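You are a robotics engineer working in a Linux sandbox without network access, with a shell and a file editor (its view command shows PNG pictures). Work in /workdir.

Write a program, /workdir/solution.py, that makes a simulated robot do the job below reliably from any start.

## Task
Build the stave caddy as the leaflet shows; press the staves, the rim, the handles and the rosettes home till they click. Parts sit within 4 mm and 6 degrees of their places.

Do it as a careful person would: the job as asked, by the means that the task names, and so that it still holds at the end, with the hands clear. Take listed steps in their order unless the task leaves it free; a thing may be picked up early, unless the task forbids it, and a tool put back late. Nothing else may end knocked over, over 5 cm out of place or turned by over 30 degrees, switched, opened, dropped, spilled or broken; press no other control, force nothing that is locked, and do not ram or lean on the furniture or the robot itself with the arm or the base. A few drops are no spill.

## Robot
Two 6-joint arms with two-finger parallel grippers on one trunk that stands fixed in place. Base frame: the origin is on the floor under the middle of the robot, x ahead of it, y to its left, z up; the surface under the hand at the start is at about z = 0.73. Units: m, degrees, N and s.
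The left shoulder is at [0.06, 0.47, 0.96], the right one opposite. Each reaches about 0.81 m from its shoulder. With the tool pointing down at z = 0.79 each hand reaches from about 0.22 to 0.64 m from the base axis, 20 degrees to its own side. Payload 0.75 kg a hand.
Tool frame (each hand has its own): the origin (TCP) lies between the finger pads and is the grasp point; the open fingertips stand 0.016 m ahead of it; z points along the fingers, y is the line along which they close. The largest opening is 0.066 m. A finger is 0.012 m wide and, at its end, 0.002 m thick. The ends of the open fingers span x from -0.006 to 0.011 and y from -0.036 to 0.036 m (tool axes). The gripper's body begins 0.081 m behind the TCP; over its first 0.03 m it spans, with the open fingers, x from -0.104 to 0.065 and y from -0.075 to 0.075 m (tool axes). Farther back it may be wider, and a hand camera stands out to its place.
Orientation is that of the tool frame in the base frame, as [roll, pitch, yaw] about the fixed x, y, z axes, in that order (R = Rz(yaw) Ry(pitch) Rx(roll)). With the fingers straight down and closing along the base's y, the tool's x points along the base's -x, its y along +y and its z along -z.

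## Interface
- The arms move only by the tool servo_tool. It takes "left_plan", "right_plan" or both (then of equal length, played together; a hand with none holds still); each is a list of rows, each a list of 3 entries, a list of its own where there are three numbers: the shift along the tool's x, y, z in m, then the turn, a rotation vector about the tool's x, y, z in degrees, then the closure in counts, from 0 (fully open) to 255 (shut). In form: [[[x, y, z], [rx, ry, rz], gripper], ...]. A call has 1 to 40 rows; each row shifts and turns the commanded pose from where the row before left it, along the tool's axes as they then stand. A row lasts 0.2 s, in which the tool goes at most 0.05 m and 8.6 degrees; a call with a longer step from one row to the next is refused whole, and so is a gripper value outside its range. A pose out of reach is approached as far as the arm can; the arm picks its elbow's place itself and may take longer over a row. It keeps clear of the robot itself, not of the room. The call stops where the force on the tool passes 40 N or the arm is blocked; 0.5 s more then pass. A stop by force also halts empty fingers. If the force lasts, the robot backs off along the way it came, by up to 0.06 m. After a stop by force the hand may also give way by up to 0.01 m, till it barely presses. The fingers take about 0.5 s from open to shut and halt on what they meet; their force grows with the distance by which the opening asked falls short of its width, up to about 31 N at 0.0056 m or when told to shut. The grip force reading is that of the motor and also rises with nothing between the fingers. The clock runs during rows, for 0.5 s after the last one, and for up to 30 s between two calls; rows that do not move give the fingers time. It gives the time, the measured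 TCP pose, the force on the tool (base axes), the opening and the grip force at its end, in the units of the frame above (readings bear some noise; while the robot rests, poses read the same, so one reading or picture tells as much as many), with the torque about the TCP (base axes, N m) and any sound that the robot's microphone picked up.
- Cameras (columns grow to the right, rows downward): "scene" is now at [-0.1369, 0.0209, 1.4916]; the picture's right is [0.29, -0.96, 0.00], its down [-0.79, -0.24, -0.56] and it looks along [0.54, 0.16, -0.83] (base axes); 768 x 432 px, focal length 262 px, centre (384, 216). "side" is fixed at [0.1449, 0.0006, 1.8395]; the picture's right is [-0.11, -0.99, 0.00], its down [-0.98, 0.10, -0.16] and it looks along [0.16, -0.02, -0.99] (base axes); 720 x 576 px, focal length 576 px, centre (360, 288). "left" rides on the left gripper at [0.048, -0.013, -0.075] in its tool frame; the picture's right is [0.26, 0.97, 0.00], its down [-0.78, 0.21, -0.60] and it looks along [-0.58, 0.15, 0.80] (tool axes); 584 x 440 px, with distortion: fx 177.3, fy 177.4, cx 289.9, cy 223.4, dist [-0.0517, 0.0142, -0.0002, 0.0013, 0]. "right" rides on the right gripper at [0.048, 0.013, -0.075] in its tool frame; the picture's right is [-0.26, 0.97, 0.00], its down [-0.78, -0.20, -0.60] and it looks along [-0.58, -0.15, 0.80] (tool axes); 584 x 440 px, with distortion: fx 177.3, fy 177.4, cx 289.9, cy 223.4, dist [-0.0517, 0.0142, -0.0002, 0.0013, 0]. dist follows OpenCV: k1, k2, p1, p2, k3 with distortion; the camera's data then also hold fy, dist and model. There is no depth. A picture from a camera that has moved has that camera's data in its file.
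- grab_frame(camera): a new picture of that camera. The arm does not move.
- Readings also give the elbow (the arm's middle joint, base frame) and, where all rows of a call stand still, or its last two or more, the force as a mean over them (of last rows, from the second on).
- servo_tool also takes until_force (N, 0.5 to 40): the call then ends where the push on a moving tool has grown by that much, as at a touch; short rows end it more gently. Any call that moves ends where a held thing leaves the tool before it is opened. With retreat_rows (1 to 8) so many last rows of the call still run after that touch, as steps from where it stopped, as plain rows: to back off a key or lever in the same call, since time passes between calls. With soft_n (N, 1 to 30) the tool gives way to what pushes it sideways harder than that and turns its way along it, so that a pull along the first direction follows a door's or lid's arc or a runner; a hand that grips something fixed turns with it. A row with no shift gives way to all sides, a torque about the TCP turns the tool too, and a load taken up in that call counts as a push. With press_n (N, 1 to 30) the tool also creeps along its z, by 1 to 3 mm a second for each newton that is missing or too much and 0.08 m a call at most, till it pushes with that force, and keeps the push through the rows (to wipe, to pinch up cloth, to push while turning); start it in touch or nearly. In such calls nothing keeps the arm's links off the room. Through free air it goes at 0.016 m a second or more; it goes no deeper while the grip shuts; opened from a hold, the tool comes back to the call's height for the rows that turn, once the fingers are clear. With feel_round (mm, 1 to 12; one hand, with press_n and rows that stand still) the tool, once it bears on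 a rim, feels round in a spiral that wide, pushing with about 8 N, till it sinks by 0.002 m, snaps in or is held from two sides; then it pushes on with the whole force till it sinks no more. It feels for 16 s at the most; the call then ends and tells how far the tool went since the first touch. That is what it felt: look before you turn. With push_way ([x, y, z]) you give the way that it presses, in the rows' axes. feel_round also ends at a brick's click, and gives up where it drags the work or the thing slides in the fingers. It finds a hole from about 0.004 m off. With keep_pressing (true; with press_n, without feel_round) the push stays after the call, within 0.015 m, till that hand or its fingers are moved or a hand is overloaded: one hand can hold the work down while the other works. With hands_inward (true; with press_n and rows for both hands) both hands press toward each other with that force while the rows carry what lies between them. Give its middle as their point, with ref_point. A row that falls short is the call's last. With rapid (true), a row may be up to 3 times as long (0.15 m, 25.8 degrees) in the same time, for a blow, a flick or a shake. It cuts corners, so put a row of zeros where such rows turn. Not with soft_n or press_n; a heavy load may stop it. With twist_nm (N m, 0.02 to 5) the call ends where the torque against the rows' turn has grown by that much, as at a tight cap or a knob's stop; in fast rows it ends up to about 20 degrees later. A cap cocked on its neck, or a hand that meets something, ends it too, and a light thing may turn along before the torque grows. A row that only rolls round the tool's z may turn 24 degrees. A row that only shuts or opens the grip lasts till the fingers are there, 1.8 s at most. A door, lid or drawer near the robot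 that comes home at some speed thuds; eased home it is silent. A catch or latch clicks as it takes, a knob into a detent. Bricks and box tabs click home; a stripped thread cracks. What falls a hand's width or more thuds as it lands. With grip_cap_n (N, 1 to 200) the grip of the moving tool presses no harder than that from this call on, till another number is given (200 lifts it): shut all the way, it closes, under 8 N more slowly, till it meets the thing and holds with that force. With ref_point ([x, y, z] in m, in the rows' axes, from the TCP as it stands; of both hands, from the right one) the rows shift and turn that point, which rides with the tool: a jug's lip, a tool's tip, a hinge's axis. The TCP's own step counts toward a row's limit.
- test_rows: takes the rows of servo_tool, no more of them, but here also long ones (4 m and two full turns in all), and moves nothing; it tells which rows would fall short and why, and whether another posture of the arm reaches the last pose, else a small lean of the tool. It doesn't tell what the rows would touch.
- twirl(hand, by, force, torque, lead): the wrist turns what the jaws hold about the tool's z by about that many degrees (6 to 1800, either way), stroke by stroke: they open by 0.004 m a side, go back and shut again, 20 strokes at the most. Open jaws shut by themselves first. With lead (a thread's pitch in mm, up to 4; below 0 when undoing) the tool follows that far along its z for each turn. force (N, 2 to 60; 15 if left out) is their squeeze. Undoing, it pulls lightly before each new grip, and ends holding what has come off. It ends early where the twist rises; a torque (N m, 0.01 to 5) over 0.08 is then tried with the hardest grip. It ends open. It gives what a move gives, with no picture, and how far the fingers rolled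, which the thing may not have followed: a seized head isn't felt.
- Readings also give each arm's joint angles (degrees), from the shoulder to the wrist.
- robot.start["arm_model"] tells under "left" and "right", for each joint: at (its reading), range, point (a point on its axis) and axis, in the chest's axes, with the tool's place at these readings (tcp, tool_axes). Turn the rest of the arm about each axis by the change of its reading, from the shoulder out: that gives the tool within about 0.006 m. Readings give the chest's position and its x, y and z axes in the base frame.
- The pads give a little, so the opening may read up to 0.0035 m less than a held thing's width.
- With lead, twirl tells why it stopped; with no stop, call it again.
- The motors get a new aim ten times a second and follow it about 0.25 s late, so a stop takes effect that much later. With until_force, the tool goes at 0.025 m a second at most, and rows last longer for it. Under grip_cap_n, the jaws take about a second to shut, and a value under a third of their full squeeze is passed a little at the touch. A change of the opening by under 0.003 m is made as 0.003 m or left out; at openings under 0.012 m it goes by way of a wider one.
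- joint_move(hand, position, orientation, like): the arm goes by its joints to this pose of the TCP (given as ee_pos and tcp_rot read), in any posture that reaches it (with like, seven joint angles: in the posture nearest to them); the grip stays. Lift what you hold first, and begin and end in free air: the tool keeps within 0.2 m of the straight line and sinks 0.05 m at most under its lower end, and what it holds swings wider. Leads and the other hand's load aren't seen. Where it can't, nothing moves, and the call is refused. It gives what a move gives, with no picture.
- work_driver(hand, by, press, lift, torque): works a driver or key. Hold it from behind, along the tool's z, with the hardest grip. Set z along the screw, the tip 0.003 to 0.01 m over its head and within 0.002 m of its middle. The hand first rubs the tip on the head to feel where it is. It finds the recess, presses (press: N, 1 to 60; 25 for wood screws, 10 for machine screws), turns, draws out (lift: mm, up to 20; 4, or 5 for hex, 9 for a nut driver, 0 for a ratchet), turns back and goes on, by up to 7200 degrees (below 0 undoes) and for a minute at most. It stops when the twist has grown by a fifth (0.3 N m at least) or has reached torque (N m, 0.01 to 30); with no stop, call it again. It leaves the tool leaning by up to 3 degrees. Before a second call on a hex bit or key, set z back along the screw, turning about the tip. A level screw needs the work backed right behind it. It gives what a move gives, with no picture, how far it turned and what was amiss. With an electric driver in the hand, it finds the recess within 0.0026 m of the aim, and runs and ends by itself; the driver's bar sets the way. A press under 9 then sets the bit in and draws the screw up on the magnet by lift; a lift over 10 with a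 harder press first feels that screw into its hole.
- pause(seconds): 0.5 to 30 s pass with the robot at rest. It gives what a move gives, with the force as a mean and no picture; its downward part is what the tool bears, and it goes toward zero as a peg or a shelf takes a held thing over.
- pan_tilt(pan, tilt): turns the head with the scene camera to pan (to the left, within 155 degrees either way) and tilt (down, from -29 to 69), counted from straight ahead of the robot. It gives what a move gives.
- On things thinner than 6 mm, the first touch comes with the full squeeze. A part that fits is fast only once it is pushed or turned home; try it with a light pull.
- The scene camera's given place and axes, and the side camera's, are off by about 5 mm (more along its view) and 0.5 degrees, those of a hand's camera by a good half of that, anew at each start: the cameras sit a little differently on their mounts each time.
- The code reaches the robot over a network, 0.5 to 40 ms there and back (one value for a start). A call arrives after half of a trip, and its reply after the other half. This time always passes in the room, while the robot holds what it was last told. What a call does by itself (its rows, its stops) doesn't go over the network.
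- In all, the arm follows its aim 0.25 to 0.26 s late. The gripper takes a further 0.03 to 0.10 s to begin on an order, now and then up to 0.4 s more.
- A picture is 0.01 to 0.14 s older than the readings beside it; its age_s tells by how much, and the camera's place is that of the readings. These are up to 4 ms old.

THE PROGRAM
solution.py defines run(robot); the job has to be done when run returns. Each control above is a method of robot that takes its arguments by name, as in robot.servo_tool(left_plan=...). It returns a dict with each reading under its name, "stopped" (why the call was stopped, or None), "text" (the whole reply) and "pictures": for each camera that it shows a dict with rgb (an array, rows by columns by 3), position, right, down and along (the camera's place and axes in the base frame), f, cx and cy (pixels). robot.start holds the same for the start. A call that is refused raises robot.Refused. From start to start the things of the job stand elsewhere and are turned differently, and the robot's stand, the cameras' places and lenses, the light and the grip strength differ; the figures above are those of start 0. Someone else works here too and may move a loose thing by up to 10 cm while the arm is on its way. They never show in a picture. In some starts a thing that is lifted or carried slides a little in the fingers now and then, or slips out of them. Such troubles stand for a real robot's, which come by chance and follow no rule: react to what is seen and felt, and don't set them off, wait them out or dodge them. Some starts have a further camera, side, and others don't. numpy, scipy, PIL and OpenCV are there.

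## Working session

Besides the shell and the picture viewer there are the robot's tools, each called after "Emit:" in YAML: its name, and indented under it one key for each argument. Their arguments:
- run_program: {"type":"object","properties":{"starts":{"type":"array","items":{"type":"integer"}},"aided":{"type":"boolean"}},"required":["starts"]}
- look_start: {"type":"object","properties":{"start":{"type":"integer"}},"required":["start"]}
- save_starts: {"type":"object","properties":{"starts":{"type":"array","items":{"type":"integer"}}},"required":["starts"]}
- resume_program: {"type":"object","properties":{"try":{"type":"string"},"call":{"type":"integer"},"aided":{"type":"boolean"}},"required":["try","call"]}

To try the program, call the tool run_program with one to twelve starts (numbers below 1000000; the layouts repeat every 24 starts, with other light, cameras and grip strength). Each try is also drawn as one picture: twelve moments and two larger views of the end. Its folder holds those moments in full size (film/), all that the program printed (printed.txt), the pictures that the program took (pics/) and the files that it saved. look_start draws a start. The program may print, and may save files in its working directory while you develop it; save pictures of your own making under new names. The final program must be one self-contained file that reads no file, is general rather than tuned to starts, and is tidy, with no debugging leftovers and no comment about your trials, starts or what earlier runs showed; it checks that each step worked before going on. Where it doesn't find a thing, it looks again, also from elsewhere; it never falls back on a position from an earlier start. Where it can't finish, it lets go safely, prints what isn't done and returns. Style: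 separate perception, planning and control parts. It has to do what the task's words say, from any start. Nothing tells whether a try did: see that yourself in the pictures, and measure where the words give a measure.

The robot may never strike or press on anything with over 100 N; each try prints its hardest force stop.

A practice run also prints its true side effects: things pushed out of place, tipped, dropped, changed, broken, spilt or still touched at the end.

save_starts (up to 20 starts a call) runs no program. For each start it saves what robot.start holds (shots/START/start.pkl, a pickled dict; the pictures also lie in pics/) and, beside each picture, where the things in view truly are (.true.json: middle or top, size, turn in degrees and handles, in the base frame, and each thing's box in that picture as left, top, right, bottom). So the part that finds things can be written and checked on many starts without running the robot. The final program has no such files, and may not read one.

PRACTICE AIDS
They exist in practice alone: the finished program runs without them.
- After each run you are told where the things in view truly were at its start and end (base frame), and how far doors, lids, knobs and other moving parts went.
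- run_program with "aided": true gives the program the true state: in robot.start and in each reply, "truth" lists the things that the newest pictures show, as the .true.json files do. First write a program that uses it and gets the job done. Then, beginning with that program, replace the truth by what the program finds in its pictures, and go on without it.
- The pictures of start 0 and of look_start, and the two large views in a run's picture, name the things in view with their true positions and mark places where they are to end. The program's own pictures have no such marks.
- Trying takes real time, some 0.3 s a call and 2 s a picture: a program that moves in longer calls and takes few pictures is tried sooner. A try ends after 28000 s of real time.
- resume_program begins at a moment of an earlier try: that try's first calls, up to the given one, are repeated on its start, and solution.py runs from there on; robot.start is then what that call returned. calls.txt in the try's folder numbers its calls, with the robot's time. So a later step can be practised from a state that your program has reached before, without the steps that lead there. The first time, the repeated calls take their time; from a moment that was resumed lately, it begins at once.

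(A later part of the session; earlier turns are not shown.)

```bash
cd /workdir/dev; cat src/00_head.py src/05_kit.py src/50_control.py
```

```text
"""Builds the stave caddy: pad, ten staves, four bands, rim, two handles and two rosettes.

Sections: geometry, kit and robot data, perception, control, planning, the job.
Lengths are in metres, angles in degrees, poses are 4 x 4 matrices in the base frame.
"""
import contextlib
import copy
import functools
import itertools

import cv2
import numpy as np
from scipy import ndimage
from scipy.optimize import least_squares
from scipy.spatial.transform import Rotation

MM = 0.001
UP = np.array([0.0, 0.0, 1.0])


def note(*words):
    pass


class Trouble(Exception):
    """A step has not worked out."""


# ======================================================================================
# Geometry
# ======================================================================================

def spin(axis, angle):
    """Rotation matrix about the x (0), y (1) or z (2) axis."""
    c, s = np.cos(np.radians(angle)), np.sin(np.radians(angle))
    i, j = (axis + 1) % 3, (axis + 2) % 3
    m = np.eye(3)
    m[i, i], m[i, j], m[j, i], m[j, j] = c, -s, s, c
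    return m


def from_rotvec(vector):
    return cv2.Rodrigues(np.radians(np.asarray(vector, float)))[0]


def to_rotvec(matrix):
    return Rotation.from_matrix(matrix).as_rotvec(degrees=True)


def turn_onto(a, b):
    """The shortest rotation that takes one direction to another."""
    axis = np.cross(a, b)
    return from_rotvec(unit(axis) * np.degrees(np.arctan2(np.linalg.norm(axis), np.dot(a, b))))


def pose(position=(0, 0, 0), rotation=np.eye(3)):
    m = np.eye(4)
    m[:3, :3], m[:3, 3] = rotation, position
    return m


def flat_pose(x, y, z, yaw):
    return pose((x, y, z), spin(2, yaw))


def inverse(m):
    return pose(-m[:3, :3].T @ m[:3, 3], m[:3, :3].T)


def apply(m, points):
    return np.asarray(points, float) @ m[:3, :3].T + m[:3, 3]


def shifted(m, shift):
    return pose(m[:3, 3] + shift, m[:3, :3])


def nudged(m, change):
    """The pose shifted (mm) along and turned about its own axes."""
    return m @ pose(np.asarray(change[:3]) * MM, from_rotvec(change[3:]))


def blend(a, b, share):
    turn = from_rotvec(share * to_rotvec(a[:3, :3].T @ b[:3, :3]))
    return pose(a[:3, 3] + share * (b[:3, 3] - a[:3, 3]), a[:3, :3] @ turn)


def gap(a, b):
    """Distance and angle between two poses."""
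    return np.linalg.norm(a[:3, 3] - b[:3, 3]), np.linalg.norm(to_rotvec(a[:3, :3].T @ b[:3, :3]))


def unit(v):
    v = np.asarray(v, float)
    return v / np.maximum(np.linalg.norm(v, axis=-1, keepdims=True), 1e-12)


def bearing(v):
    return np.degrees(np.arctan2(v[1], v[0]))


def heading(angle):
    return spin(2, angle)[:, 0]


def yaw_of(m):
    return bearing(m[:3, 0])


def tilt_of(m):
    return np.degrees(np.arccos(np.clip(m[2, 2], -1, 1)))


def wrap(angle, period=360.0):
    return (angle + period / 2) % period - period / 2


def hand_down(yaw, lean=0.0, lean_to=None):
    """Tool rotation with the camera facing along yaw and the fingers leaning towards lean_to."""
    across = heading((yaw if lean_to is None else lean_to) - 90)
    return from_rotvec(lean * across) @ spin(2, yaw) @ np.diag([-1.0, 1.0, -1.0])


# ======================================================================================
# The kit, as the leaflet shows it
# ======================================================================================

def rectangle(x, y, z=0.0):
    return np.array([(x, y, z), (-x, y, z), (-x, -y, z), (x, -y, z)], float) * MM


def cuboid(x, y, low, high, middle=(0, 0)):
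    return np.vstack([rectangle(x, y, low), rectangle(x, y, high)]) + np.array([*middle, 0]) * MM


def frame(x, y, inner_x, inner_y, height):
    """The corners of a frame's four bars."""
    return [bar for side in (-1, 1) for bar in (cuboid(x, (y - inner_y) / 2, 0, height, (0, side * (y + inner_y) / 2)),
                                                cuboid((x - inner_x) / 2, y, 0, height, (side * (x + inner_x) / 2, 0)))]


TABLE, TRAY = 0.730, 0.738
BASE_HALF, BASE_TOP = (68 * MM, 52 * MM), 0.748
STAVE_HOLES = np.vstack([rectangle(36, 38), rectangle(54, 18), rectangle(0, 38)[::2]])
HOLE_RADIUS, HOLE_DEPTH = 4.65 * MM, 12 * MM
PAD_HALF, PAD_THICKNESS, PAD_ROUNDING = (46 * MM, 29 * MM), 14 * MM, 2.5 * MM
PAD_BODY = cuboid(46, 29, 0, 13)
STAVE_LENGTH, STAVE_RADIUS, STAVE_END_RADIUS, STAVE_TAPER = 96 * MM, 4.5 * MM, 3 * MM, 3 * MM
STAVE_TOP = BASE_TOP - HOLE_DEPTH + STAVE_LENGTH
STAVE_BODY, STAVE_CORE = cuboid(7, 7, -2, 96), cuboid(4.7, 4.7, 12, 96)
BANDS = ["black", "cream", "pink", "brown"]
BAND_HALF, BAND_CORNER, BAND_WALL, BAND_HEIGHT = (64 * MM, 48 * MM), 12 * MM, 7 * MM, 18 * MM
BAND_BODY = frame(68, 52, 60, 44, 18)
HANDLE_HOLES = rectangle(54, 34)
ROSETTE_HOLES = rectangle(18, 38)[1::2]
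RIM_HOLES = np.vstack([STAVE_HOLES, HANDLE_HOLES, ROSETTE_HOLES])
RIM_THICKNESS, RIM_WINDOW = 12 * MM, (44.5 * MM, 29.5 * MM)
RIM_BODY = [bar - RIM_THICKNESS * UP for bar in frame(68, 52, 44, 29, 12)]
CADDY_BODY = cuboid(72, 56, -18, 100)
HANDLE_CORNERS = np.array([(39.8, 0, 3.3), (30.8, 0, 39), (-30.8, 0, 39), (-39.8, 0, 3.3)]) * MM
HANDLE_RADIUS, HANDLE_PEG, HANDLE_TOP = 4.2 * MM, 9 * MM, 43 * MM
HANDLE_BODY = np.vstack([rectangle(46, 6, -2), rectangle(36, 6, 45)])
HANDLE_SEATS = [flat_pose(x * MM, 0, 0, 90) for x in (54, -54)]
# A rosette's heights are counted from the end of its pin.
ROSETTE_RADIUS, ROSETTE_PIN, ROSETTE_FACE = 15 * MM, 10 * MM, 18 * MM
HEART_RADIUS, HEART_TOP = 7.1 * MM, 22 * MM
PETAL_RADIUS, PETAL_MIDDLE = 4.6 * MM, np.array([11, 0, 18.8]) * MM
ROSETTE_BODY = cuboid(16, 16, 10, 23)
# Its petals, heart and collar as flattened balls: middle height, radius and half thickness.
ROSETTE_BALLS = np.array([(16, 14.5, 4), (19, 7, 3.2), (12.5, 7, 3)]) * MM
# How far it leans when it has tipped over onto its pin and its petals.
ROSETTE_TIPPED = 52

# The right tray's fixed racks, in the frame of the stave rack.
RACK_PLACES = np.array([(x, y, 0) for x in (-22.5, 22.5) for y in (100, 50, 0, -50, -100)]) * MM
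HANDLE_RACK, ROSETTE_RACK = flat_pose(-0.103, 0.082, 0, 0), flat_pose(-0.114, -0.0675, 0, 0)
HANDLE_SLOTS = [HANDLE_RACK @ flat_pose(0, y * MM, 12 * MM, 0) for y in (28, -28)]
RACK_HEIGHT, RACK_HOLE_RADIUS, TRAY_MIDDLE = 14 * MM, 5.1 * MM, (-0.116, 0, 0)

# ======================================================================================
# Control
# ======================================================================================

STIFFNESS = np.array([43.0, 265.0, 227.0, 10.4, 37.0, 10.4])
# How far each joint's aim lies beyond the joint while it turns down (first row) or up;
# for the shoulder, per metre of reach.
TRAILS = np.array([[-0.28, -4.05, -0.85, -0.08, -0.12, -0.23], [0.28, -0.95, -0.18, 0.12, 0.0, 0.24]])
TRAIL_SPREAD = np.array([0.3, 0.55, 0.5, 0.35, 0.45, 0.35])
AIM_LOW, AIM_HIGH = np.array([[-174, -100, 16, -174, -100, -174], [174, 69.5, 176, 174, 125.5, 174]])
OPEN = 66 * MM


def closure_for(width):
    return int(round(np.clip(255 * (1 - width / OPEN), 0, 255)))


class Arm:
    """Drives one arm to true poses, allowing for the sag and the friction of its soft joints."""

    def __init__(self, robot, name):
        self.robot, self.name, self.chain = robot, name, Chain(name)
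        self.closure, self.clicks, self.hooking = 0, 0, None
        self.load, self.load_bodies, self.taken_at = np.eye(4), [cuboid(0, 0, 0, 0)], None
        self.take(robot.start)
        self.assume(self.joints)
        self.trails, self.run_up, self.adrift = TRAILS.copy(), np.zeros(6), True

    def take(self, reply):
        rotation = Rotation.from_euler("xyz", reply[self.name + "_tcp_rot"], degrees=True).as_matrix()
        self.joints = self.chain.solve(pose(reply[self.name + "_ee_pos"], rotation))
        self.width = reply[self.name + "_width"]
        self.force = np.array(reply[self.name + "_wrist_force"], float)
        self.reply = reply
        self.listen(reply)

    def listen(self, reply):
        self.clicks += sum(str(reply.get("heard")).count(sound) for sound in ("snap", "click"))

    def assume(self, aim):
        """Takes it that the robot's command stands at these joint aims."""
        self.aim, self.command = np.array(aim), self.chain.forward(aim)
        self.goal, self.trail = self.joints.copy(), aim - self.joints
        self.strain, self.side_push = np.zeros(6), np.zeros(3)

    @property
    def tool(self):
        return self.chain.true_pose(self.joints)

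    @property
    def target(self):
        return self.chain.true_pose(self.goal)

    @property
    def holds(self):
        """Whether something keeps the fingers apart, or has been hooked between them at their present closure."""
        return self.closure == self.hooking or self.width > OPEN * (1 - self.closure / 255) + 2.5 * MM

    def at(self, point):
        """Where a point of the tool is."""
        return apply(self.tool, point)

    def overhang(self):
        """How far below the TCP a held part may reach."""
        corners = apply(self.load, np.vstack(self.load_bodies)) if self.holds else np.zeros((1, 3))
        return np.linalg.norm(corners[:, ::2], axis=1).max()

    def loading(self, q):
        """Scale of each joint's trail: the shoulder's grows with the reach."""
        wrist = self.chain.links(q)[1][4]
        return np.array([1, np.linalg.norm((wrist - self.chain.shoulder)[:2]), 1, 1, 1, 1])

    def at_rest(self, q):
        """The aims that hold the joints at q."""
        return q + self.trails.mean(0) * self.loading(q)

    def jump(self, tool):
        """Goes to a pose by the joints, after which the robot's aim is known exactly."""
        q = self.at_rest(self.chain.joints_for(tool))
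        aim = self.chain.forward(q)
        angles = Rotation.from_matrix(aim[:3, :3]).as_euler("xyz", degrees=True)
        self.take(self.robot.joint_move(hand=self.name, position=aim[:3, 3].tolist(), orientation=angles.tolist(),
                                        like=np.insert(q, 2, 0.0).tolist()))
        self.assume(q)
        self.adrift = False

    def rows_to(self, aim, eased):
        """Rows that take the robot's command to these joint aims; eased rows slow down towards the end."""
        aim = np.clip(aim, AIM_LOW, AIM_HIGH)
        start, end = self.command, self.chain.forward(aim)
        distance, angle = gap(start, end)
        count = int(max(distance / 0.047, angle / 8.2)) + 1
        shares = list(np.arange(1, count + 1) / count)
        while eased and (1 - ([0] + shares)[-2]) * (distance + angle * 2 * MM) > 1.5 * MM:
            shares.insert(-1, (1 + ([0] + shares)[-2]) / 2)
        rows = []
        for share in shares:
            step = inverse(self.command) @ blend(start, end, share)
            shift, turn = np.round(step[:3, 3], 4), np.round(to_rotvec(step[:3, :3]), 2)
            rows.append([shift.tolist(), turn.tolist(), self.closure])
            self.command = self.command @ pose(shift, from_rotvec(turn))
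        self.aim = aim
        return rows

    def send(self, aims, rest=1, **options):
        """Plays these joint aims as rows and waits for some rows more."""
        rows = [row for k, aim in enumerate(aims) for row in self.rows_to(aim, k == len(aims) - 1)]
        rows += [[[0, 0, 0], [0, 0, 0], self.closure]] * rest
        for first in range(0, len(rows), 40):
            self.take(self.robot.servo_tool(**{self.name + "_plan": rows[first:first + 40]}, **options))
            if "left the tool" in str(self.reply["stopped"]):
                self.hooking = None
            if self.reply["stopped"] or "out of reach" in self.reply["text"]:
                self.assume(self.joints + self.trail)
                self.adrift = True
                raise Trouble("the %s arm was stopped: %s" % (self.name, self.reply["stopped"] or "out of reach"))

    def aims_along(self, waypoints, stride):
        """Joint aims for straight lines through the waypoints, each ahead of its joint by the trail."""
        aims, start = [], self.target
        self.run_up = np.zeros(6)
        for end in waypoints:
            distance, angle = gap(start, end)
            count = int(max(distance / stride, angle / 7.5)) + 1
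            for k in range(count):
                q = self.chain.joints_for(blend(start, end, (k + 1) / count))
                step = q - self.goal
                self.run_up = np.where(step * self.run_up > 0, self.run_up + step, step)
                wanted = np.where(step > 0, self.trails[1], self.trails[0]) * self.loading(q)
                self.trail = self.trail + (wanted - self.trail) * np.clip(np.abs(self.run_up) / 0.05 - 0.5, 0, 1)
                self.goal = q
                aims.append(q + self.trail)
            start = end
        return aims

    def move(self, *waypoints, stride=0.04, rest=1, free=True):
        """Moves through the waypoints; in free air, learns the trails from where it has got to."""
        self.send(self.aims_along(waypoints, stride), rest)
        if free:
            self.goal, self.trail = self.joints.copy(), self.aim - self.joints
            loading = self.loading(self.goal)
            surprise = np.clip(self.trail / loading - self.trails, -1, 1) * np.clip(2 * loading, 0, 1) ** 4
            self.trails += 0.35 * surprise * [self.run_up < -0.07, self.run_up > 0.07]
            self.adrift |= (np.abs(self.trails - TRAILS) > 1.4 * TRAIL_SPREAD).any()
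            self.trails = np.clip(self.trails, TRAILS - TRAIL_SPREAD, TRAILS + TRAIL_SPREAD)

    def travel(self, tool, height, width=None):
        """Rises to a height, crosses over without winding up the wrist, and comes down to a pose."""
        start, end = (shifted(m, max(height - m[2, 3], 0) * UP) for m in (self.target, tool))
        if self.adrift:
            note("RESYNC", self.name, (self.trails - TRAILS).ravel())
            self.move(start, free=False)
            with contextlib.suppress(self.robot.Refused):
                self.jump(start)
        first, last = self.chain.solve(start), self.chain.solve(end)
        count = int(np.abs(last - first).max() / 20) + 1
        over = [pose(blend(start, end, share)[:3, 3], self.chain.forward(first + share * (last - first))[:3, :3])
                for share in np.arange(1, count) / count]
        if width is not None:
            if gap(start, self.target)[0] > MM:
                self.move(start, rest=0, free=False)
            self.closure = closure_for(width)
        self.move(start, *over, end, tool)

    def settle(self, tool, point=(0, 0, 0), within=0.7 * MM, tries=5):
        """Moves until a point of the tool is where this pose puts it."""
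        for _ in range(tries):
            distance = np.linalg.norm(self.at(point) - apply(tool, point))
            if distance < within and gap(self.tool, tool)[1] < 0.7:
                break
            self.move(tool, stride=0.01)

    def grip(self, width):
        self.closure, self.hooking = closure_for(width), None
        self.send([], rest=4)

    def bear(self, tool, point, newtons, stride=0.008):
        """Takes a point of the tool to a place, at whatever height it bears, and pushes it down there.

        The aims trail as on a way down, and are strained beyond the joints so that the push is
        straight; what the point then misses sideways is made up for in the next push.
        """
        place = apply(tool, point)
        tool, start = shifted(tool, UP * (self.at(point) - place)), self.target
        self.goal = self.chain.joints_for(shifted(start, (tool[2, 3] - start[2, 3] + 2 * MM) * UP))
        aims = np.array(self.aims_along([tool], stride))
        aims = np.vstack([aims, aims[-1]])
        levers = self.chain.levers(self.goal + self.chain.offsets, place)
        strain = np.degrees(levers @ (self.side_push - newtons * UP) / STIFFNESS)
        if not self.strain.any():
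            aims = np.vstack([aims, aims[-1], aims[-1]])
        strains, self.strain = np.linspace(self.strain, strain, len(aims) + 1)[1:], strain
        self.send(aims + strains)
        miss = (place - self.at(point)) * [1, 1, 0]
        wanted = self.side_push + 0.6 * np.linalg.solve(levers.T / STIFFNESS @ levers, miss) * [1, 1, 0]
        axes = spin(2, bearing(place - self.chain.shoulder))
        self.side_push = axes @ np.clip(wanted @ axes, -6, 6)

    def relax(self):
        """Stops pushing and stays where it is."""
        aim = self.at_rest(self.joints)
        self.send(np.linspace(self.aim, aim, 3)[1:])
        self.assume(aim)

    def press(self, tool, point, most, lowest, highest=np.inf):
        """Pushes down at a pose, harder and harder, until a click.

        It ends without one at the most force, when the point has sunk below the lowest height,
        or when a fair push leaves it above the highest.
        """
        clicks, pushed = self.clicks, []
        for newtons in np.arange(6, most + 13, 3.5):
            self.bear(tool, point, newtons)
            pushed.append((newtons, *((self.at(point) - apply(tool, point)) / MM).round(1), round(self.force[2], 1)))
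            height = self.at(point)[2]
            if self.clicks > clicks or height < lowest or self.force[2] > (most if height < highest else 9):
                break
        note("press", len(pushed), np.array(pushed[0]), np.array(pushed[-1]), self.clicks - clicks)
        self.relax()

    def rise(self, height, stride=0.012):
        self.move(shifted(self.target, height * UP), stride=stride, free=False)

    def past_load(self, view):
        """The view without what the held part hides."""
        return view.behind([apply(self.tool @ self.load, body) for body in self.load_bodies if self.holds])

    def look(self):
        reply = self.robot.grab_frame(camera=self.name)
        self.listen(reply)
        view = View(reply["pictures"][self.name], self.tool @ self.chain.mount(), self.joints.copy(), self.width)
        mask_fingers(view, self.chain.mount())
        return view
```

```bash
cd /workdir/dev; cat src/60_plan.py src/42_staves.py src/41_table.py src/48_caddy.py
```

```text
# ======================================================================================
# Planning
# ======================================================================================

SAFE_HEIGHT, TOP_HEIGHT = 0.875, 0.91
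FINGERTIP = 16.6 * MM
# Cross-sections of a finger: z, the span of x, and the span of y from its inner face (mm).
FINGER_SECTIONS = np.array([(16.6, -6, 6, 0, 2), (5, -7, 10, 0, 7), (-10, -12, 14, 2, 14), (-26, -18, 18, 4, 22),
                            (-45, -25, 27, 6, 30), (-65, -30, 27, 6, 42)])
# The gripper's rail, its camera and what stands out behind: spans of x, y and z (mm).
BODY_BOXES = [((-30, 30), (-75, 75), (-111, -81)), ((0, 68), (-36, 36), (-120, -72)),
              ((-104, 0), (-36, 36), (-120, -81)), ((-45, 45), (-45, 45), (-220, -120))]


@functools.lru_cache(None)
def hand_points(width):
    """Points on the surface of a hand with this opening, in the tool frame."""
    points = []
    for z in np.r_[np.linspace(16.6, -14, 9), -20, -26, -35, -45, -55, -65]:
        x0, x1, y0, y1 = (np.interp(-z, -FINGER_SECTIONS[:, 0], column) for column in FINGER_SECTIONS.T[1:])
        ring = [(x0, y0), (x0, (y0 + y1) / 2), (0.5 * x0, y1), (0, y1), (0.5 * x1, y1), (x1, (y0 + y1) / 2), (x1, y0), (0, y0)]
        points += [(x, side * (y + width / MM / 2), z) for x, y in ring for side in (-1, 1)]
    for box in BODY_BOXES:
        points += itertools.product(*(np.linspace(low, high, int((high - low) / 16) + 2) for low, high in box))
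    return np.array(points) * MM


class Block:
    """Something to keep clear of: an upright prism with rounded corners, hollow if it has a wall."""

    def __init__(self, place, half, top, radius=0.0, wall=None):
        self.inward, self.half, self.top, self.radius, self.wall = inverse(place), half, top, radius, wall

    def distance(self, points):
        local = apply(self.inward, points)
        aside = box_distance(local[..., 0], local[..., 1], *self.half, self.radius)
        if self.wall:
            aside = np.abs(aside + self.wall / 2) - self.wall / 2
        above = points[..., 2] - self.top
        return np.hypot(np.maximum(aside, 0), np.maximum(above, 0)) + np.minimum(np.maximum(aside, above), 0)


def post(point, radius, top):
    return Block(pose(point), (radius, radius), top, radius)


PLATFORM_EDGE = 0.183
PLATFORM = Block(pose(), (PLATFORM_EDGE, 0.7), 0.845)


def clearance(tool, width, blocks):
    points = apply(tool, hand_points(width))
    return min(block.distance(points).min() for block in [PLATFORM, *blocks])


def ease(chain, tool, width, blocks=(), lift=0.0):
    """How well a pose suits the arm, also when lifted: up to 1 with reach and room to spare, below 0 without."""
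    reach = min(chain.margin(tool), chain.margin(shifted(tool, lift * UP)), 10) / 10
    if reach < -1:
        return reach - 10
    room = min(clearance(tool, width, blocks) / (6 * MM), 1)
    return 0.8 * min(reach, room) + 0.1 * (reach + room)


def best_transfer(chain, grips, width, starts, ends):
    """The easiest way to take a part from one place to another.

    grips are tool poses in the part's frame, each with a price. starts and ends each hold the part's
    poses that are as good as one another, the blocks there and the lift needed.
    Returns the ease, the grip and the part's poses at the start and at the end.
    """
    plans = []
    for grip, price in grips:
        chosen = [max(((ease(chain, place @ grip, width, blocks, lift) - 0.05 * twist(chain, place @ grip), place)
                       for place in places), key=lambda choice: choice[0]) for places, blocks, lift in (starts, ends)]
        eases = [choice[0] for choice in chosen]
        plans.append((0.8 * min(eases) + 0.1 * sum(eases) - price, grip, chosen[0][1], chosen[1][1]))
    return max(plans, key=lambda plan: plan[0])


def twist(chain, tool):
    """How far the wrist is rolled, in quarter turns."""
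    return np.abs(chain.solve(tool)[[3, 5]]).sum() / 90


def either_way(place):
    return [place, place @ flat_pose(0, 0, 0, 180)]


def any_way(place):
    return [place @ flat_pose(0, 0, 0, yaw) for yaw in range(0, 360, 10)]


def grip_at(place, rotation, point):
    """The tool pose with this rotation that has a point of the tool at a place."""
    return pose(place - rotation @ point, rotation)


def lowest_corner(lean):
    """The fingertips' lowest point in a hand that leans."""
    return np.array([6 * MM * np.clip(lean / 3, -1, 1), 0, FINGERTIP])


def viewpoint(chain, target, distance, turn=0.0, lean=0.0, side=0.0, floor=SAFE_HEIGHT):
    """A tool pose from which the camera has the target in its clear view; None if there is none."""
    out = bearing(target - chain.shoulder)
    for back, extra in itertools.product((0, 0.03, 0.06, 0.1), sorted(range(-32, 60, 4), key=lambda e: abs(e - 1))):
        rotation = from_rotvec(side * heading(out)) @ hand_down(out + turn, lean + extra, out)
        eye = target - (distance + back) * rotation @ unit([-0.1, 0, 1])
        tool = pose(eye - rotation @ chain.mount()[:3, 3], rotation)
        if tool[2, 3] > floor and eye[0] > 0.2 and chain.margin(tool) > 3:
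            return tool
    return None


def work_spot(points, room, base):
    """Where both arms reach the base best, and a spot farther out for turning it on the way."""
    labels, _ = ndimage.label(room > 0.04)
    own = labels == labels.ravel()[np.linalg.norm((points - base[:3, 3])[..., :2], axis=-1).argmin()]

    def nearest(ideal, wanted):
        cost = np.linalg.norm(points[..., :2] - ideal, axis=-1) + 3 * np.maximum(wanted - room, 0) + ~own
        return flat_pose(*points.reshape(-1, 3)[cost.argmin(), :2], BASE_TOP, -10)

    spot = nearest((0.31, -0.02), 0.072)
    return spot, nearest(spot[:2, 3] + (0.09, 0), 0.088)


def plan_haul(chain, start, end):
    """Merit, grip and opening for hauling the base by two fingertips set into two of its holes."""
    plans = []
    for (a, b), lean in itertools.product(itertools.permutations(STAVE_HOLES, 2), (41, 36, 31)):
        width = round(np.linalg.norm(b - a) - 2 * MM, 4)
        if 0.03 < width < 0.06:
            grip = grip_at((a + b) / 2, hand_down(bearing(b - a) - 90, lean), lowest_corner(lean))
            tools = [blend(start, end, share) @ grip for share in (0, 0.5, 1)]
            worst = min(ease(chain, tool, width, lift=0.03) for tool in tools)
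            price = (41 - lean) / 40 + 0.3 * (width < 0.05) + 0.1 * max(twist(chain, tool) for tool in tools)
            plans.append((min(worst, 0.6) - price, grip, width))
    return max(plans, key=lambda plan: plan[0])


def pad_grips(shifts=(0, -12, 12, -24, 24), leans=range(-30, 31, 6)):
    """Grips across the pad's width, with the fingertips just above its underside."""
    return [(grip_at(np.array([x, 0, 3]) * MM, hand_down(0, lean), lowest_corner(lean)), abs(lean) / 150 + abs(x) / 100)
            for x in shifts for lean in leans]


def roomier_place(chain, pad, blocks):
    """A pose near by to which the pad can be slid, and at which it can be gripped."""
    def merit(change):
        end = moved(pad, change)
        swept = np.vstack([apply(blend(pad, end, share), PAD_CORE[0]) for share in (0.5, 1)])
        room = min(block.distance(swept).min() for block in blocks)
        easy = max(ease(chain, place @ grip, OPEN, blocks, 0.06) for place in either_way(end) for grip, _ in pad_grips([0], (-18, 0, 18)))
        return min(easy, 0.9) + min(room / 0.01 - 1, 0) - np.hypot(*change[:2]) / 200 - abs(change[2]) / 150

    return moved(pad, max(itertools.product((0, 25, 50, 75), range(-60, 61, 30), range(-60, 61, 30)), key=merit))


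def plan_slide(chain, start, end, blocks):
    """Grip, opening and lean for sliding the pad from one pose to another with both fingertips on its top."""
    def merit(plan):
        grip, width, _ = plan
        return 20 * width + sum(min(ease(chain, place @ grip, width, blocks, 0.03), 0.7) - 0.15 * twist(chain, place @ grip)
                                for place in (start, end))

    return max(((grip_at(PAD_THICKNESS * UP, hand_down(yaw, lean), lowest_corner(lean)), width, lean)
                for yaw in range(0, 360, 15) for lean in range(-40, 21, 10) for width in (0.02, 0.032, 0.044)), key=merit)


def band_grips(shifts):
    """Grips of a band's long wall that come between two staves and have its nearer end under the camera."""
    return [(grip_at(np.array([x + shift, 48, -1]) * MM, hand_down(yaw, lean), lowest_corner(lean) * [0.5, 0, 1]), abs(lean) / 100)
            for x, yaw in ((-18, 0), (18, 180)) for shift in shifts for lean in range(-32, 41, 8)]


def plan_hooking(chain, band, blocks, ends):
    """best_transfer for a band, with reach left for rolling the hand about the gripped wall.

    A tilted band is taken by its higher long wall, and rather towards its lower end.
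    """
    def plan(place):
        grips = [(grip, price - min(chain.margin(place @ about_wall(12) @ grip), 0) / 10 + 80 * place[2, 0] * grip[0, 3])
                 for grip, price in band_grips((0, -4, 4) if tilt_of(band) > 4 else [0])]
        return best_transfer(chain, grips, 0.022, ([place], blocks, 0.1), ends)

    return max((plan(place) for place in either_way(band) if place[2, 1] > -0.15), key=lambda found: found[0])


def rim_grips():
    """Grips across a bar of the rim, rather a long one, with the fingertips just above its underside."""
    return [(grip_at(np.array([x, y, -9]) * MM, hand_down(yaw + back, lean), lowest_corner(lean)), abs(lean) / 100 + price)
            for x, y, yaw, price in ((0, 40.5, 0, 0), (56, 0, 90, 0.5)) for back in (0, 180) for lean in range(-32, 41, 8)]


def handle_grips():
    """Grips of a handle's faces, with the fingertips just above its underside."""
    return [(grip_at(4 * MM * UP, hand_down(0, lean), lowest_corner(lean)), abs(lean) / 100) for lean in range(-24, 33, 8)]


def rosette_grips():
    """Grips across a rosette's petals."""
    return [(grip_at((ROSETTE_PIN + 3 * MM) * UP, hand_down(0, lean), lowest_corner(lean) * [0.5, 0, 1]), abs(lean) / 100)
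            for lean in range(-24, 33, 8)]


def tipped_grips():
    """Grips from above across the petals of a rosette that has tipped over."""
    return [(grip_at(16 * MM * UP, spin(1, -ROSETTE_TIPPED) @ hand_down(yaw, lean), (0, 0, FINGERTIP - 6 * MM)), abs(lean) / 100)
            for yaw in (0, 180) for lean in range(-16, 33, 8)]


def level_ways(place):
    """The turns of a round part about its axis at which the fingers close on it horizontally."""
    return [way for way in any_way(place) if abs(way[2, 1]) < 0.1]


def handy_places(chain, part, spots, grips, width, blocks):
    """The best few of the poses at which a part can be laid down on these spots, for taking it by one of these grips."""
    places = [pose(spot, spin(2, yaw) @ part[:3, :3]) for spot in spots for yaw in range(0, 360, 45)]
    return sorted(places, key=lambda place: -max(ease(chain, way @ grip, width, blocks, 0.06) - price
                                                 for way in level_ways(place) for grip, price in grips))[:8]


def stave_grip(chain, stations):
    """Tool poses, with one lean, for holding a stave by its top; stations hold top, opening, blocks and lift."""
    plans = []
    for lean in range(10, 46, 5):
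        chosen = []
        for top, width, blocks, lift in stations:
            tools = [(pose(top - 5 * MM * UP, hand_down(bearing(top - chain.shoulder) + turn, lean)), abs(turn) / 150)
                     for turn in range(-36, 37, 9)]
            chosen.append(max(((ease(chain, tool, width, blocks, lift) - price, tool) for tool, price in tools),
                              key=lambda choice: choice[0]))
        plans.append((min(choice[0] for choice in chosen) - abs(lean - 15) / 100, [choice[1] for choice in chosen]))
    return max(plans, key=lambda plan: plan[0])


def easiest(chain, tools, width, blocks=(), lift=0.06):
    """Of some tool poses, the one that suits the arm best."""
    return max(tools, key=lambda tool: ease(chain, tool, width, blocks, lift) - 0.15 * twist(chain, tool))


def holding_pose(chain, top, load, blocks):
    """The tool pose for holding a stave upright with its top at a place."""
    tools = [flat_pose(*top - STAVE_LENGTH * UP, yaw) @ inverse(load) for yaw in range(0, 360, 9)]
    return easiest(chain, tools, 0.02, blocks, 0.11)


def tapping_pose(chain, point, blocks):
    """The tool pose for pressing on a point with the shut fingertips, and the point of the tool that presses."""
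    out = bearing(point - chain.shoulder)
    plans = []
    for turn, lean in itertools.product(range(-60, 61, 15), range(0, 41, 8)):
        tip = lowest_corner(lean) * [0.6, 0, 1]
        tool = grip_at(point, hand_down(out + turn, lean), tip)
        easy = ease(chain, shifted(tool, 6 * MM * UP), 0.0, blocks, 0.03)
        plans.append((easy - 0.15 * twist(chain, tool) - lean / 150, tool, tip))
    return max(plans, key=lambda plan: plan[0])[1:]


# ======================================================================================
# Perception: the parts
# ======================================================================================

RACKED = (TRAY + RACK_HEIGHT + 4 * MM, TRAY + STAVE_LENGTH - STAVE_TAPER)


def find_rack(views, middle):
    """The pose of the stave rack, by its two rows of staves, and how clearly each stave shows."""
    chart = Chart(middle, 0.24, 0.0, 1.6 * MM)
    layer = np.concatenate([standing_score(views, rows, *RACKED) for rows in np.array_split(chart.points, 6)])
    layer = cv2.dilate(layer.astype(np.float32), np.ones((3, 3)))

    def paint(x, y):
        return (np.hypot(x[..., None] - RACK_PLACES[:, 0], y[..., None] - RACK_PLACES[:, 1]) < 1.6 * MM).any(-1)

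    def score(trials):
        return standing_score(views, laid_out(trials, RACK_PLACES), *RACKED).mean(1)

    guesses = chart.matches(layer, paint, 0.11, np.arange(-45, 45.1, 1.5), 4, 0.006)
    best = max((climb(score, guess[:3], (MM, MM, 0.6), 4) for guess in guesses), key=lambda fit: fit[1])[0]
    rack = flat_pose(*best[:2], TRAY, best[2])
    return rack, standing_score(views, apply(rack, RACK_PLACES), *RACKED)


def stave_outline(eye, feet, tops, bare, with_foot=False):
    """Points and tangents of staves as seen from the eye: the sides, from the share bare of their
    length up, then the top face and, if wanted, the near half of the foot."""
    feet, tops = np.asarray(feet)[..., None, :], np.asarray(tops)[..., None, :]
    axis = unit(tops - feet)
    side = unit(np.cross(axis, tops - eye))
    front = np.cross(axis, side)
    centres = feet + np.linspace(bare, 0.95, 6)[:, None] * (tops - feet)
    points = [centres + STAVE_RADIUS * side, centres - STAVE_RADIUS * side]
    tangents = [np.broadcast_to(axis, centres.shape)] * 2
    arcs = [(tops, STAVE_END_RADIUS, np.arange(0, 360, 36))]
    if with_foot:
        arcs.append((feet + STAVE_TAPER * axis, STAVE_RADIUS, np.linspace(-50, 50, 8)))
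    for centre, radius, angles in arcs:
        cos, sin = np.cos(np.radians(angles))[:, None], np.sin(np.radians(angles))[:, None]
        points.append(centre + radius * (cos * front + sin * side))
        tangents.append(cos * side - sin * front)
    return np.concatenate(points, -2), np.concatenate(tangents, -2)


def fit_stave(views, ends, grid, spread, bare, with_foot=False):
    """The foot and the top of a stave whose ends(parameters) are nearly known, and the fit's support."""
    def outline(parameters, eye):
        return stave_outline(eye, *ends(parameters), bare, with_foot)

    trials = np.array(list(itertools.product(*grid)), float)
    scores = np.mean([edge_strength(view, *outline(trials, view.eye))[0].mean(1) for view in views], 0)
    scores -= 0.01 * (soften(trials / spread, 1) ** 2).sum(1)
    parameters, marks = fit_outline(views, outline, spread, trials[scores.argmax()], reaches=(2.0, 1.5))
    return *ends(parameters), support(marks)


def sight_loose_stave(view, foot):
    """Foot, top and support of a stave that stands in the hole with this foot, and may lean."""
    def ends(shift):
        lean = shift @ np.eye(3)[:2] * MM
        return foot + 0 * lean, foot + STAVE_LENGTH * unit(lean + STAVE_LENGTH * UP)

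    return fit_stave([view], ends, [np.arange(-14, 14.1, 0.75)] * 2, (8, 8), 0.2)


def sight_held_stave(views, tool, stave):
    """The pose of the stave in the fingers, which may have swung in them or slid, and its support."""
    foot, top = apply(stave, [(0, 0, 0), STAVE_LENGTH * UP])
    across = tool[:3, 1]
    along = unit(np.cross(across, UP))

    def ends(p):
        upper = top + p[..., 2:] @ np.array([along, across]) * MM
        lower = foot + p[..., :2] @ np.array([along, across]) * MM
        return upper + STAVE_LENGTH * unit(lower - upper), upper

    views = [view.riding_with(views[-1]) for view in views]
    grid = [np.arange(-26, 26.1, 1), np.arange(-4, 4.1, 1), np.arange(-9, 9.1, 1), [0]]
    foot, top, backing = fit_stave(views, ends, grid, (6, 1.5, 2, 0.5), 0.06, with_foot=True)
    return pose(foot, turn_onto(stave[:3, 2], top - foot) @ stave[:3, :3]), backing


# ======================================================================================
# Perception: the table
# ======================================================================================

def mosaic(chart, views):
    """The middle colour of each cell of a chart over the views that show it; black if none does."""
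    layers = np.array([np.where(view.shows(chart.points)[..., None], chart.of(view), np.nan) for view in views])
    layers[0][np.isnan(layers).all(0)] = 0
    return np.nanmedian(layers, 0).astype(np.float32)


def sight_room(views, base):
    """Points of the table about the base, and how far each is from the nearest edge of anything else."""
    chart = Chart((0.42, base[1, 3]), 0.27, TABLE, 2 * MM)
    smooth = cv2.GaussianBlur(np.log(mosaic(chart, views) + 25), (0, 0), 1.0)
    slope = np.hypot(cv2.Sobel(smooth, cv2.CV_32F, 1, 0), cv2.Sobel(smooth, cv2.CV_32F, 0, 1)).max(2) / 8
    local = apply(inverse(base), chart.points)
    edges = (slope > 0.035) & (box_distance(local[..., 0], local[..., 1], *BASE_HALF) > 0.02)
    labels, _ = ndimage.label(edges, np.ones((3, 3)))
    edges &= np.bincount(labels.ravel())[labels] > 120
    return chart.points, ndimage.distance_transform_edt(~edges) * chart.cell


def fit_board(view, place, holes, radius, depth, standing, bare):
    """The pose of a drilled board's top, from a guess, by its free holes and by the staves in the others,
    of which the share bare is hidden from below.

    Returns the pose, the fit's support, and the support for each hole or its stave.
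    """
    def outline(change, eye):
        mouths = apply(moved(place, change), holes)
        staves = stave_outline(eye, mouths - depth * UP, mouths + (STAVE_LENGTH - depth) * UP, bare)
        rings = circles(mouths, radius, 22)
        return [np.where(standing[:, None, None], stave, ring.reshape(stave.shape)).reshape(-1, 3)
                for stave, ring in zip(staves, rings)]

    points, tangents = outline(np.zeros(3), view.eye)
    trials = np.array(list(itertools.product(np.arange(-9, 9.1, 1.5), np.arange(-9, 9.1, 1.5), (-2, 0, 2), [0])))
    placed = laid_out(trials[:, :3] * [MM, MM, 1] + [*place[:2, 3], 0], points - place[:3, 3] * [1, 1, 0])
    starts = [np.zeros(4), trials[edge_strength(view, placed, tangents)[0].mean(1).argmax()]]
    spread = (10, 10, 10, 2 if standing.all() else 0.01)
    change, marks = max((fit_outline([view], outline, spread, start) for start in starts), key=lambda fit: support(fit[1]))
    return moved(place, change), support(marks), np.array([support(each) for each in marks.reshape(len(holes), -1)])


def fit_caddy(view, place, standing, layers):
    """fit_board for the base, with these staves standing and so many bands about them."""
    bare = max(0.3, (HOLE_DEPTH + layers * BAND_HEIGHT + 2 * MM) / STAVE_LENGTH)
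    if not standing.all():
        view = view.behind([apply(place, PAD_BODY)])
    return fit_board(view, place, STAVE_HOLES, HOLE_RADIUS, HOLE_DEPTH, standing, bare)


def fit_rack(view, place, racked):
    """fit_board for the stave rack, whose pose is that of its underside."""
    top, backing, each = fit_board(view, shifted(place, RACK_HEIGHT * UP), RACK_PLACES, RACK_HOLE_RADIUS, RACK_HEIGHT, racked, 0.3)
    return shifted(top, -RACK_HEIGHT * UP), backing, each
```

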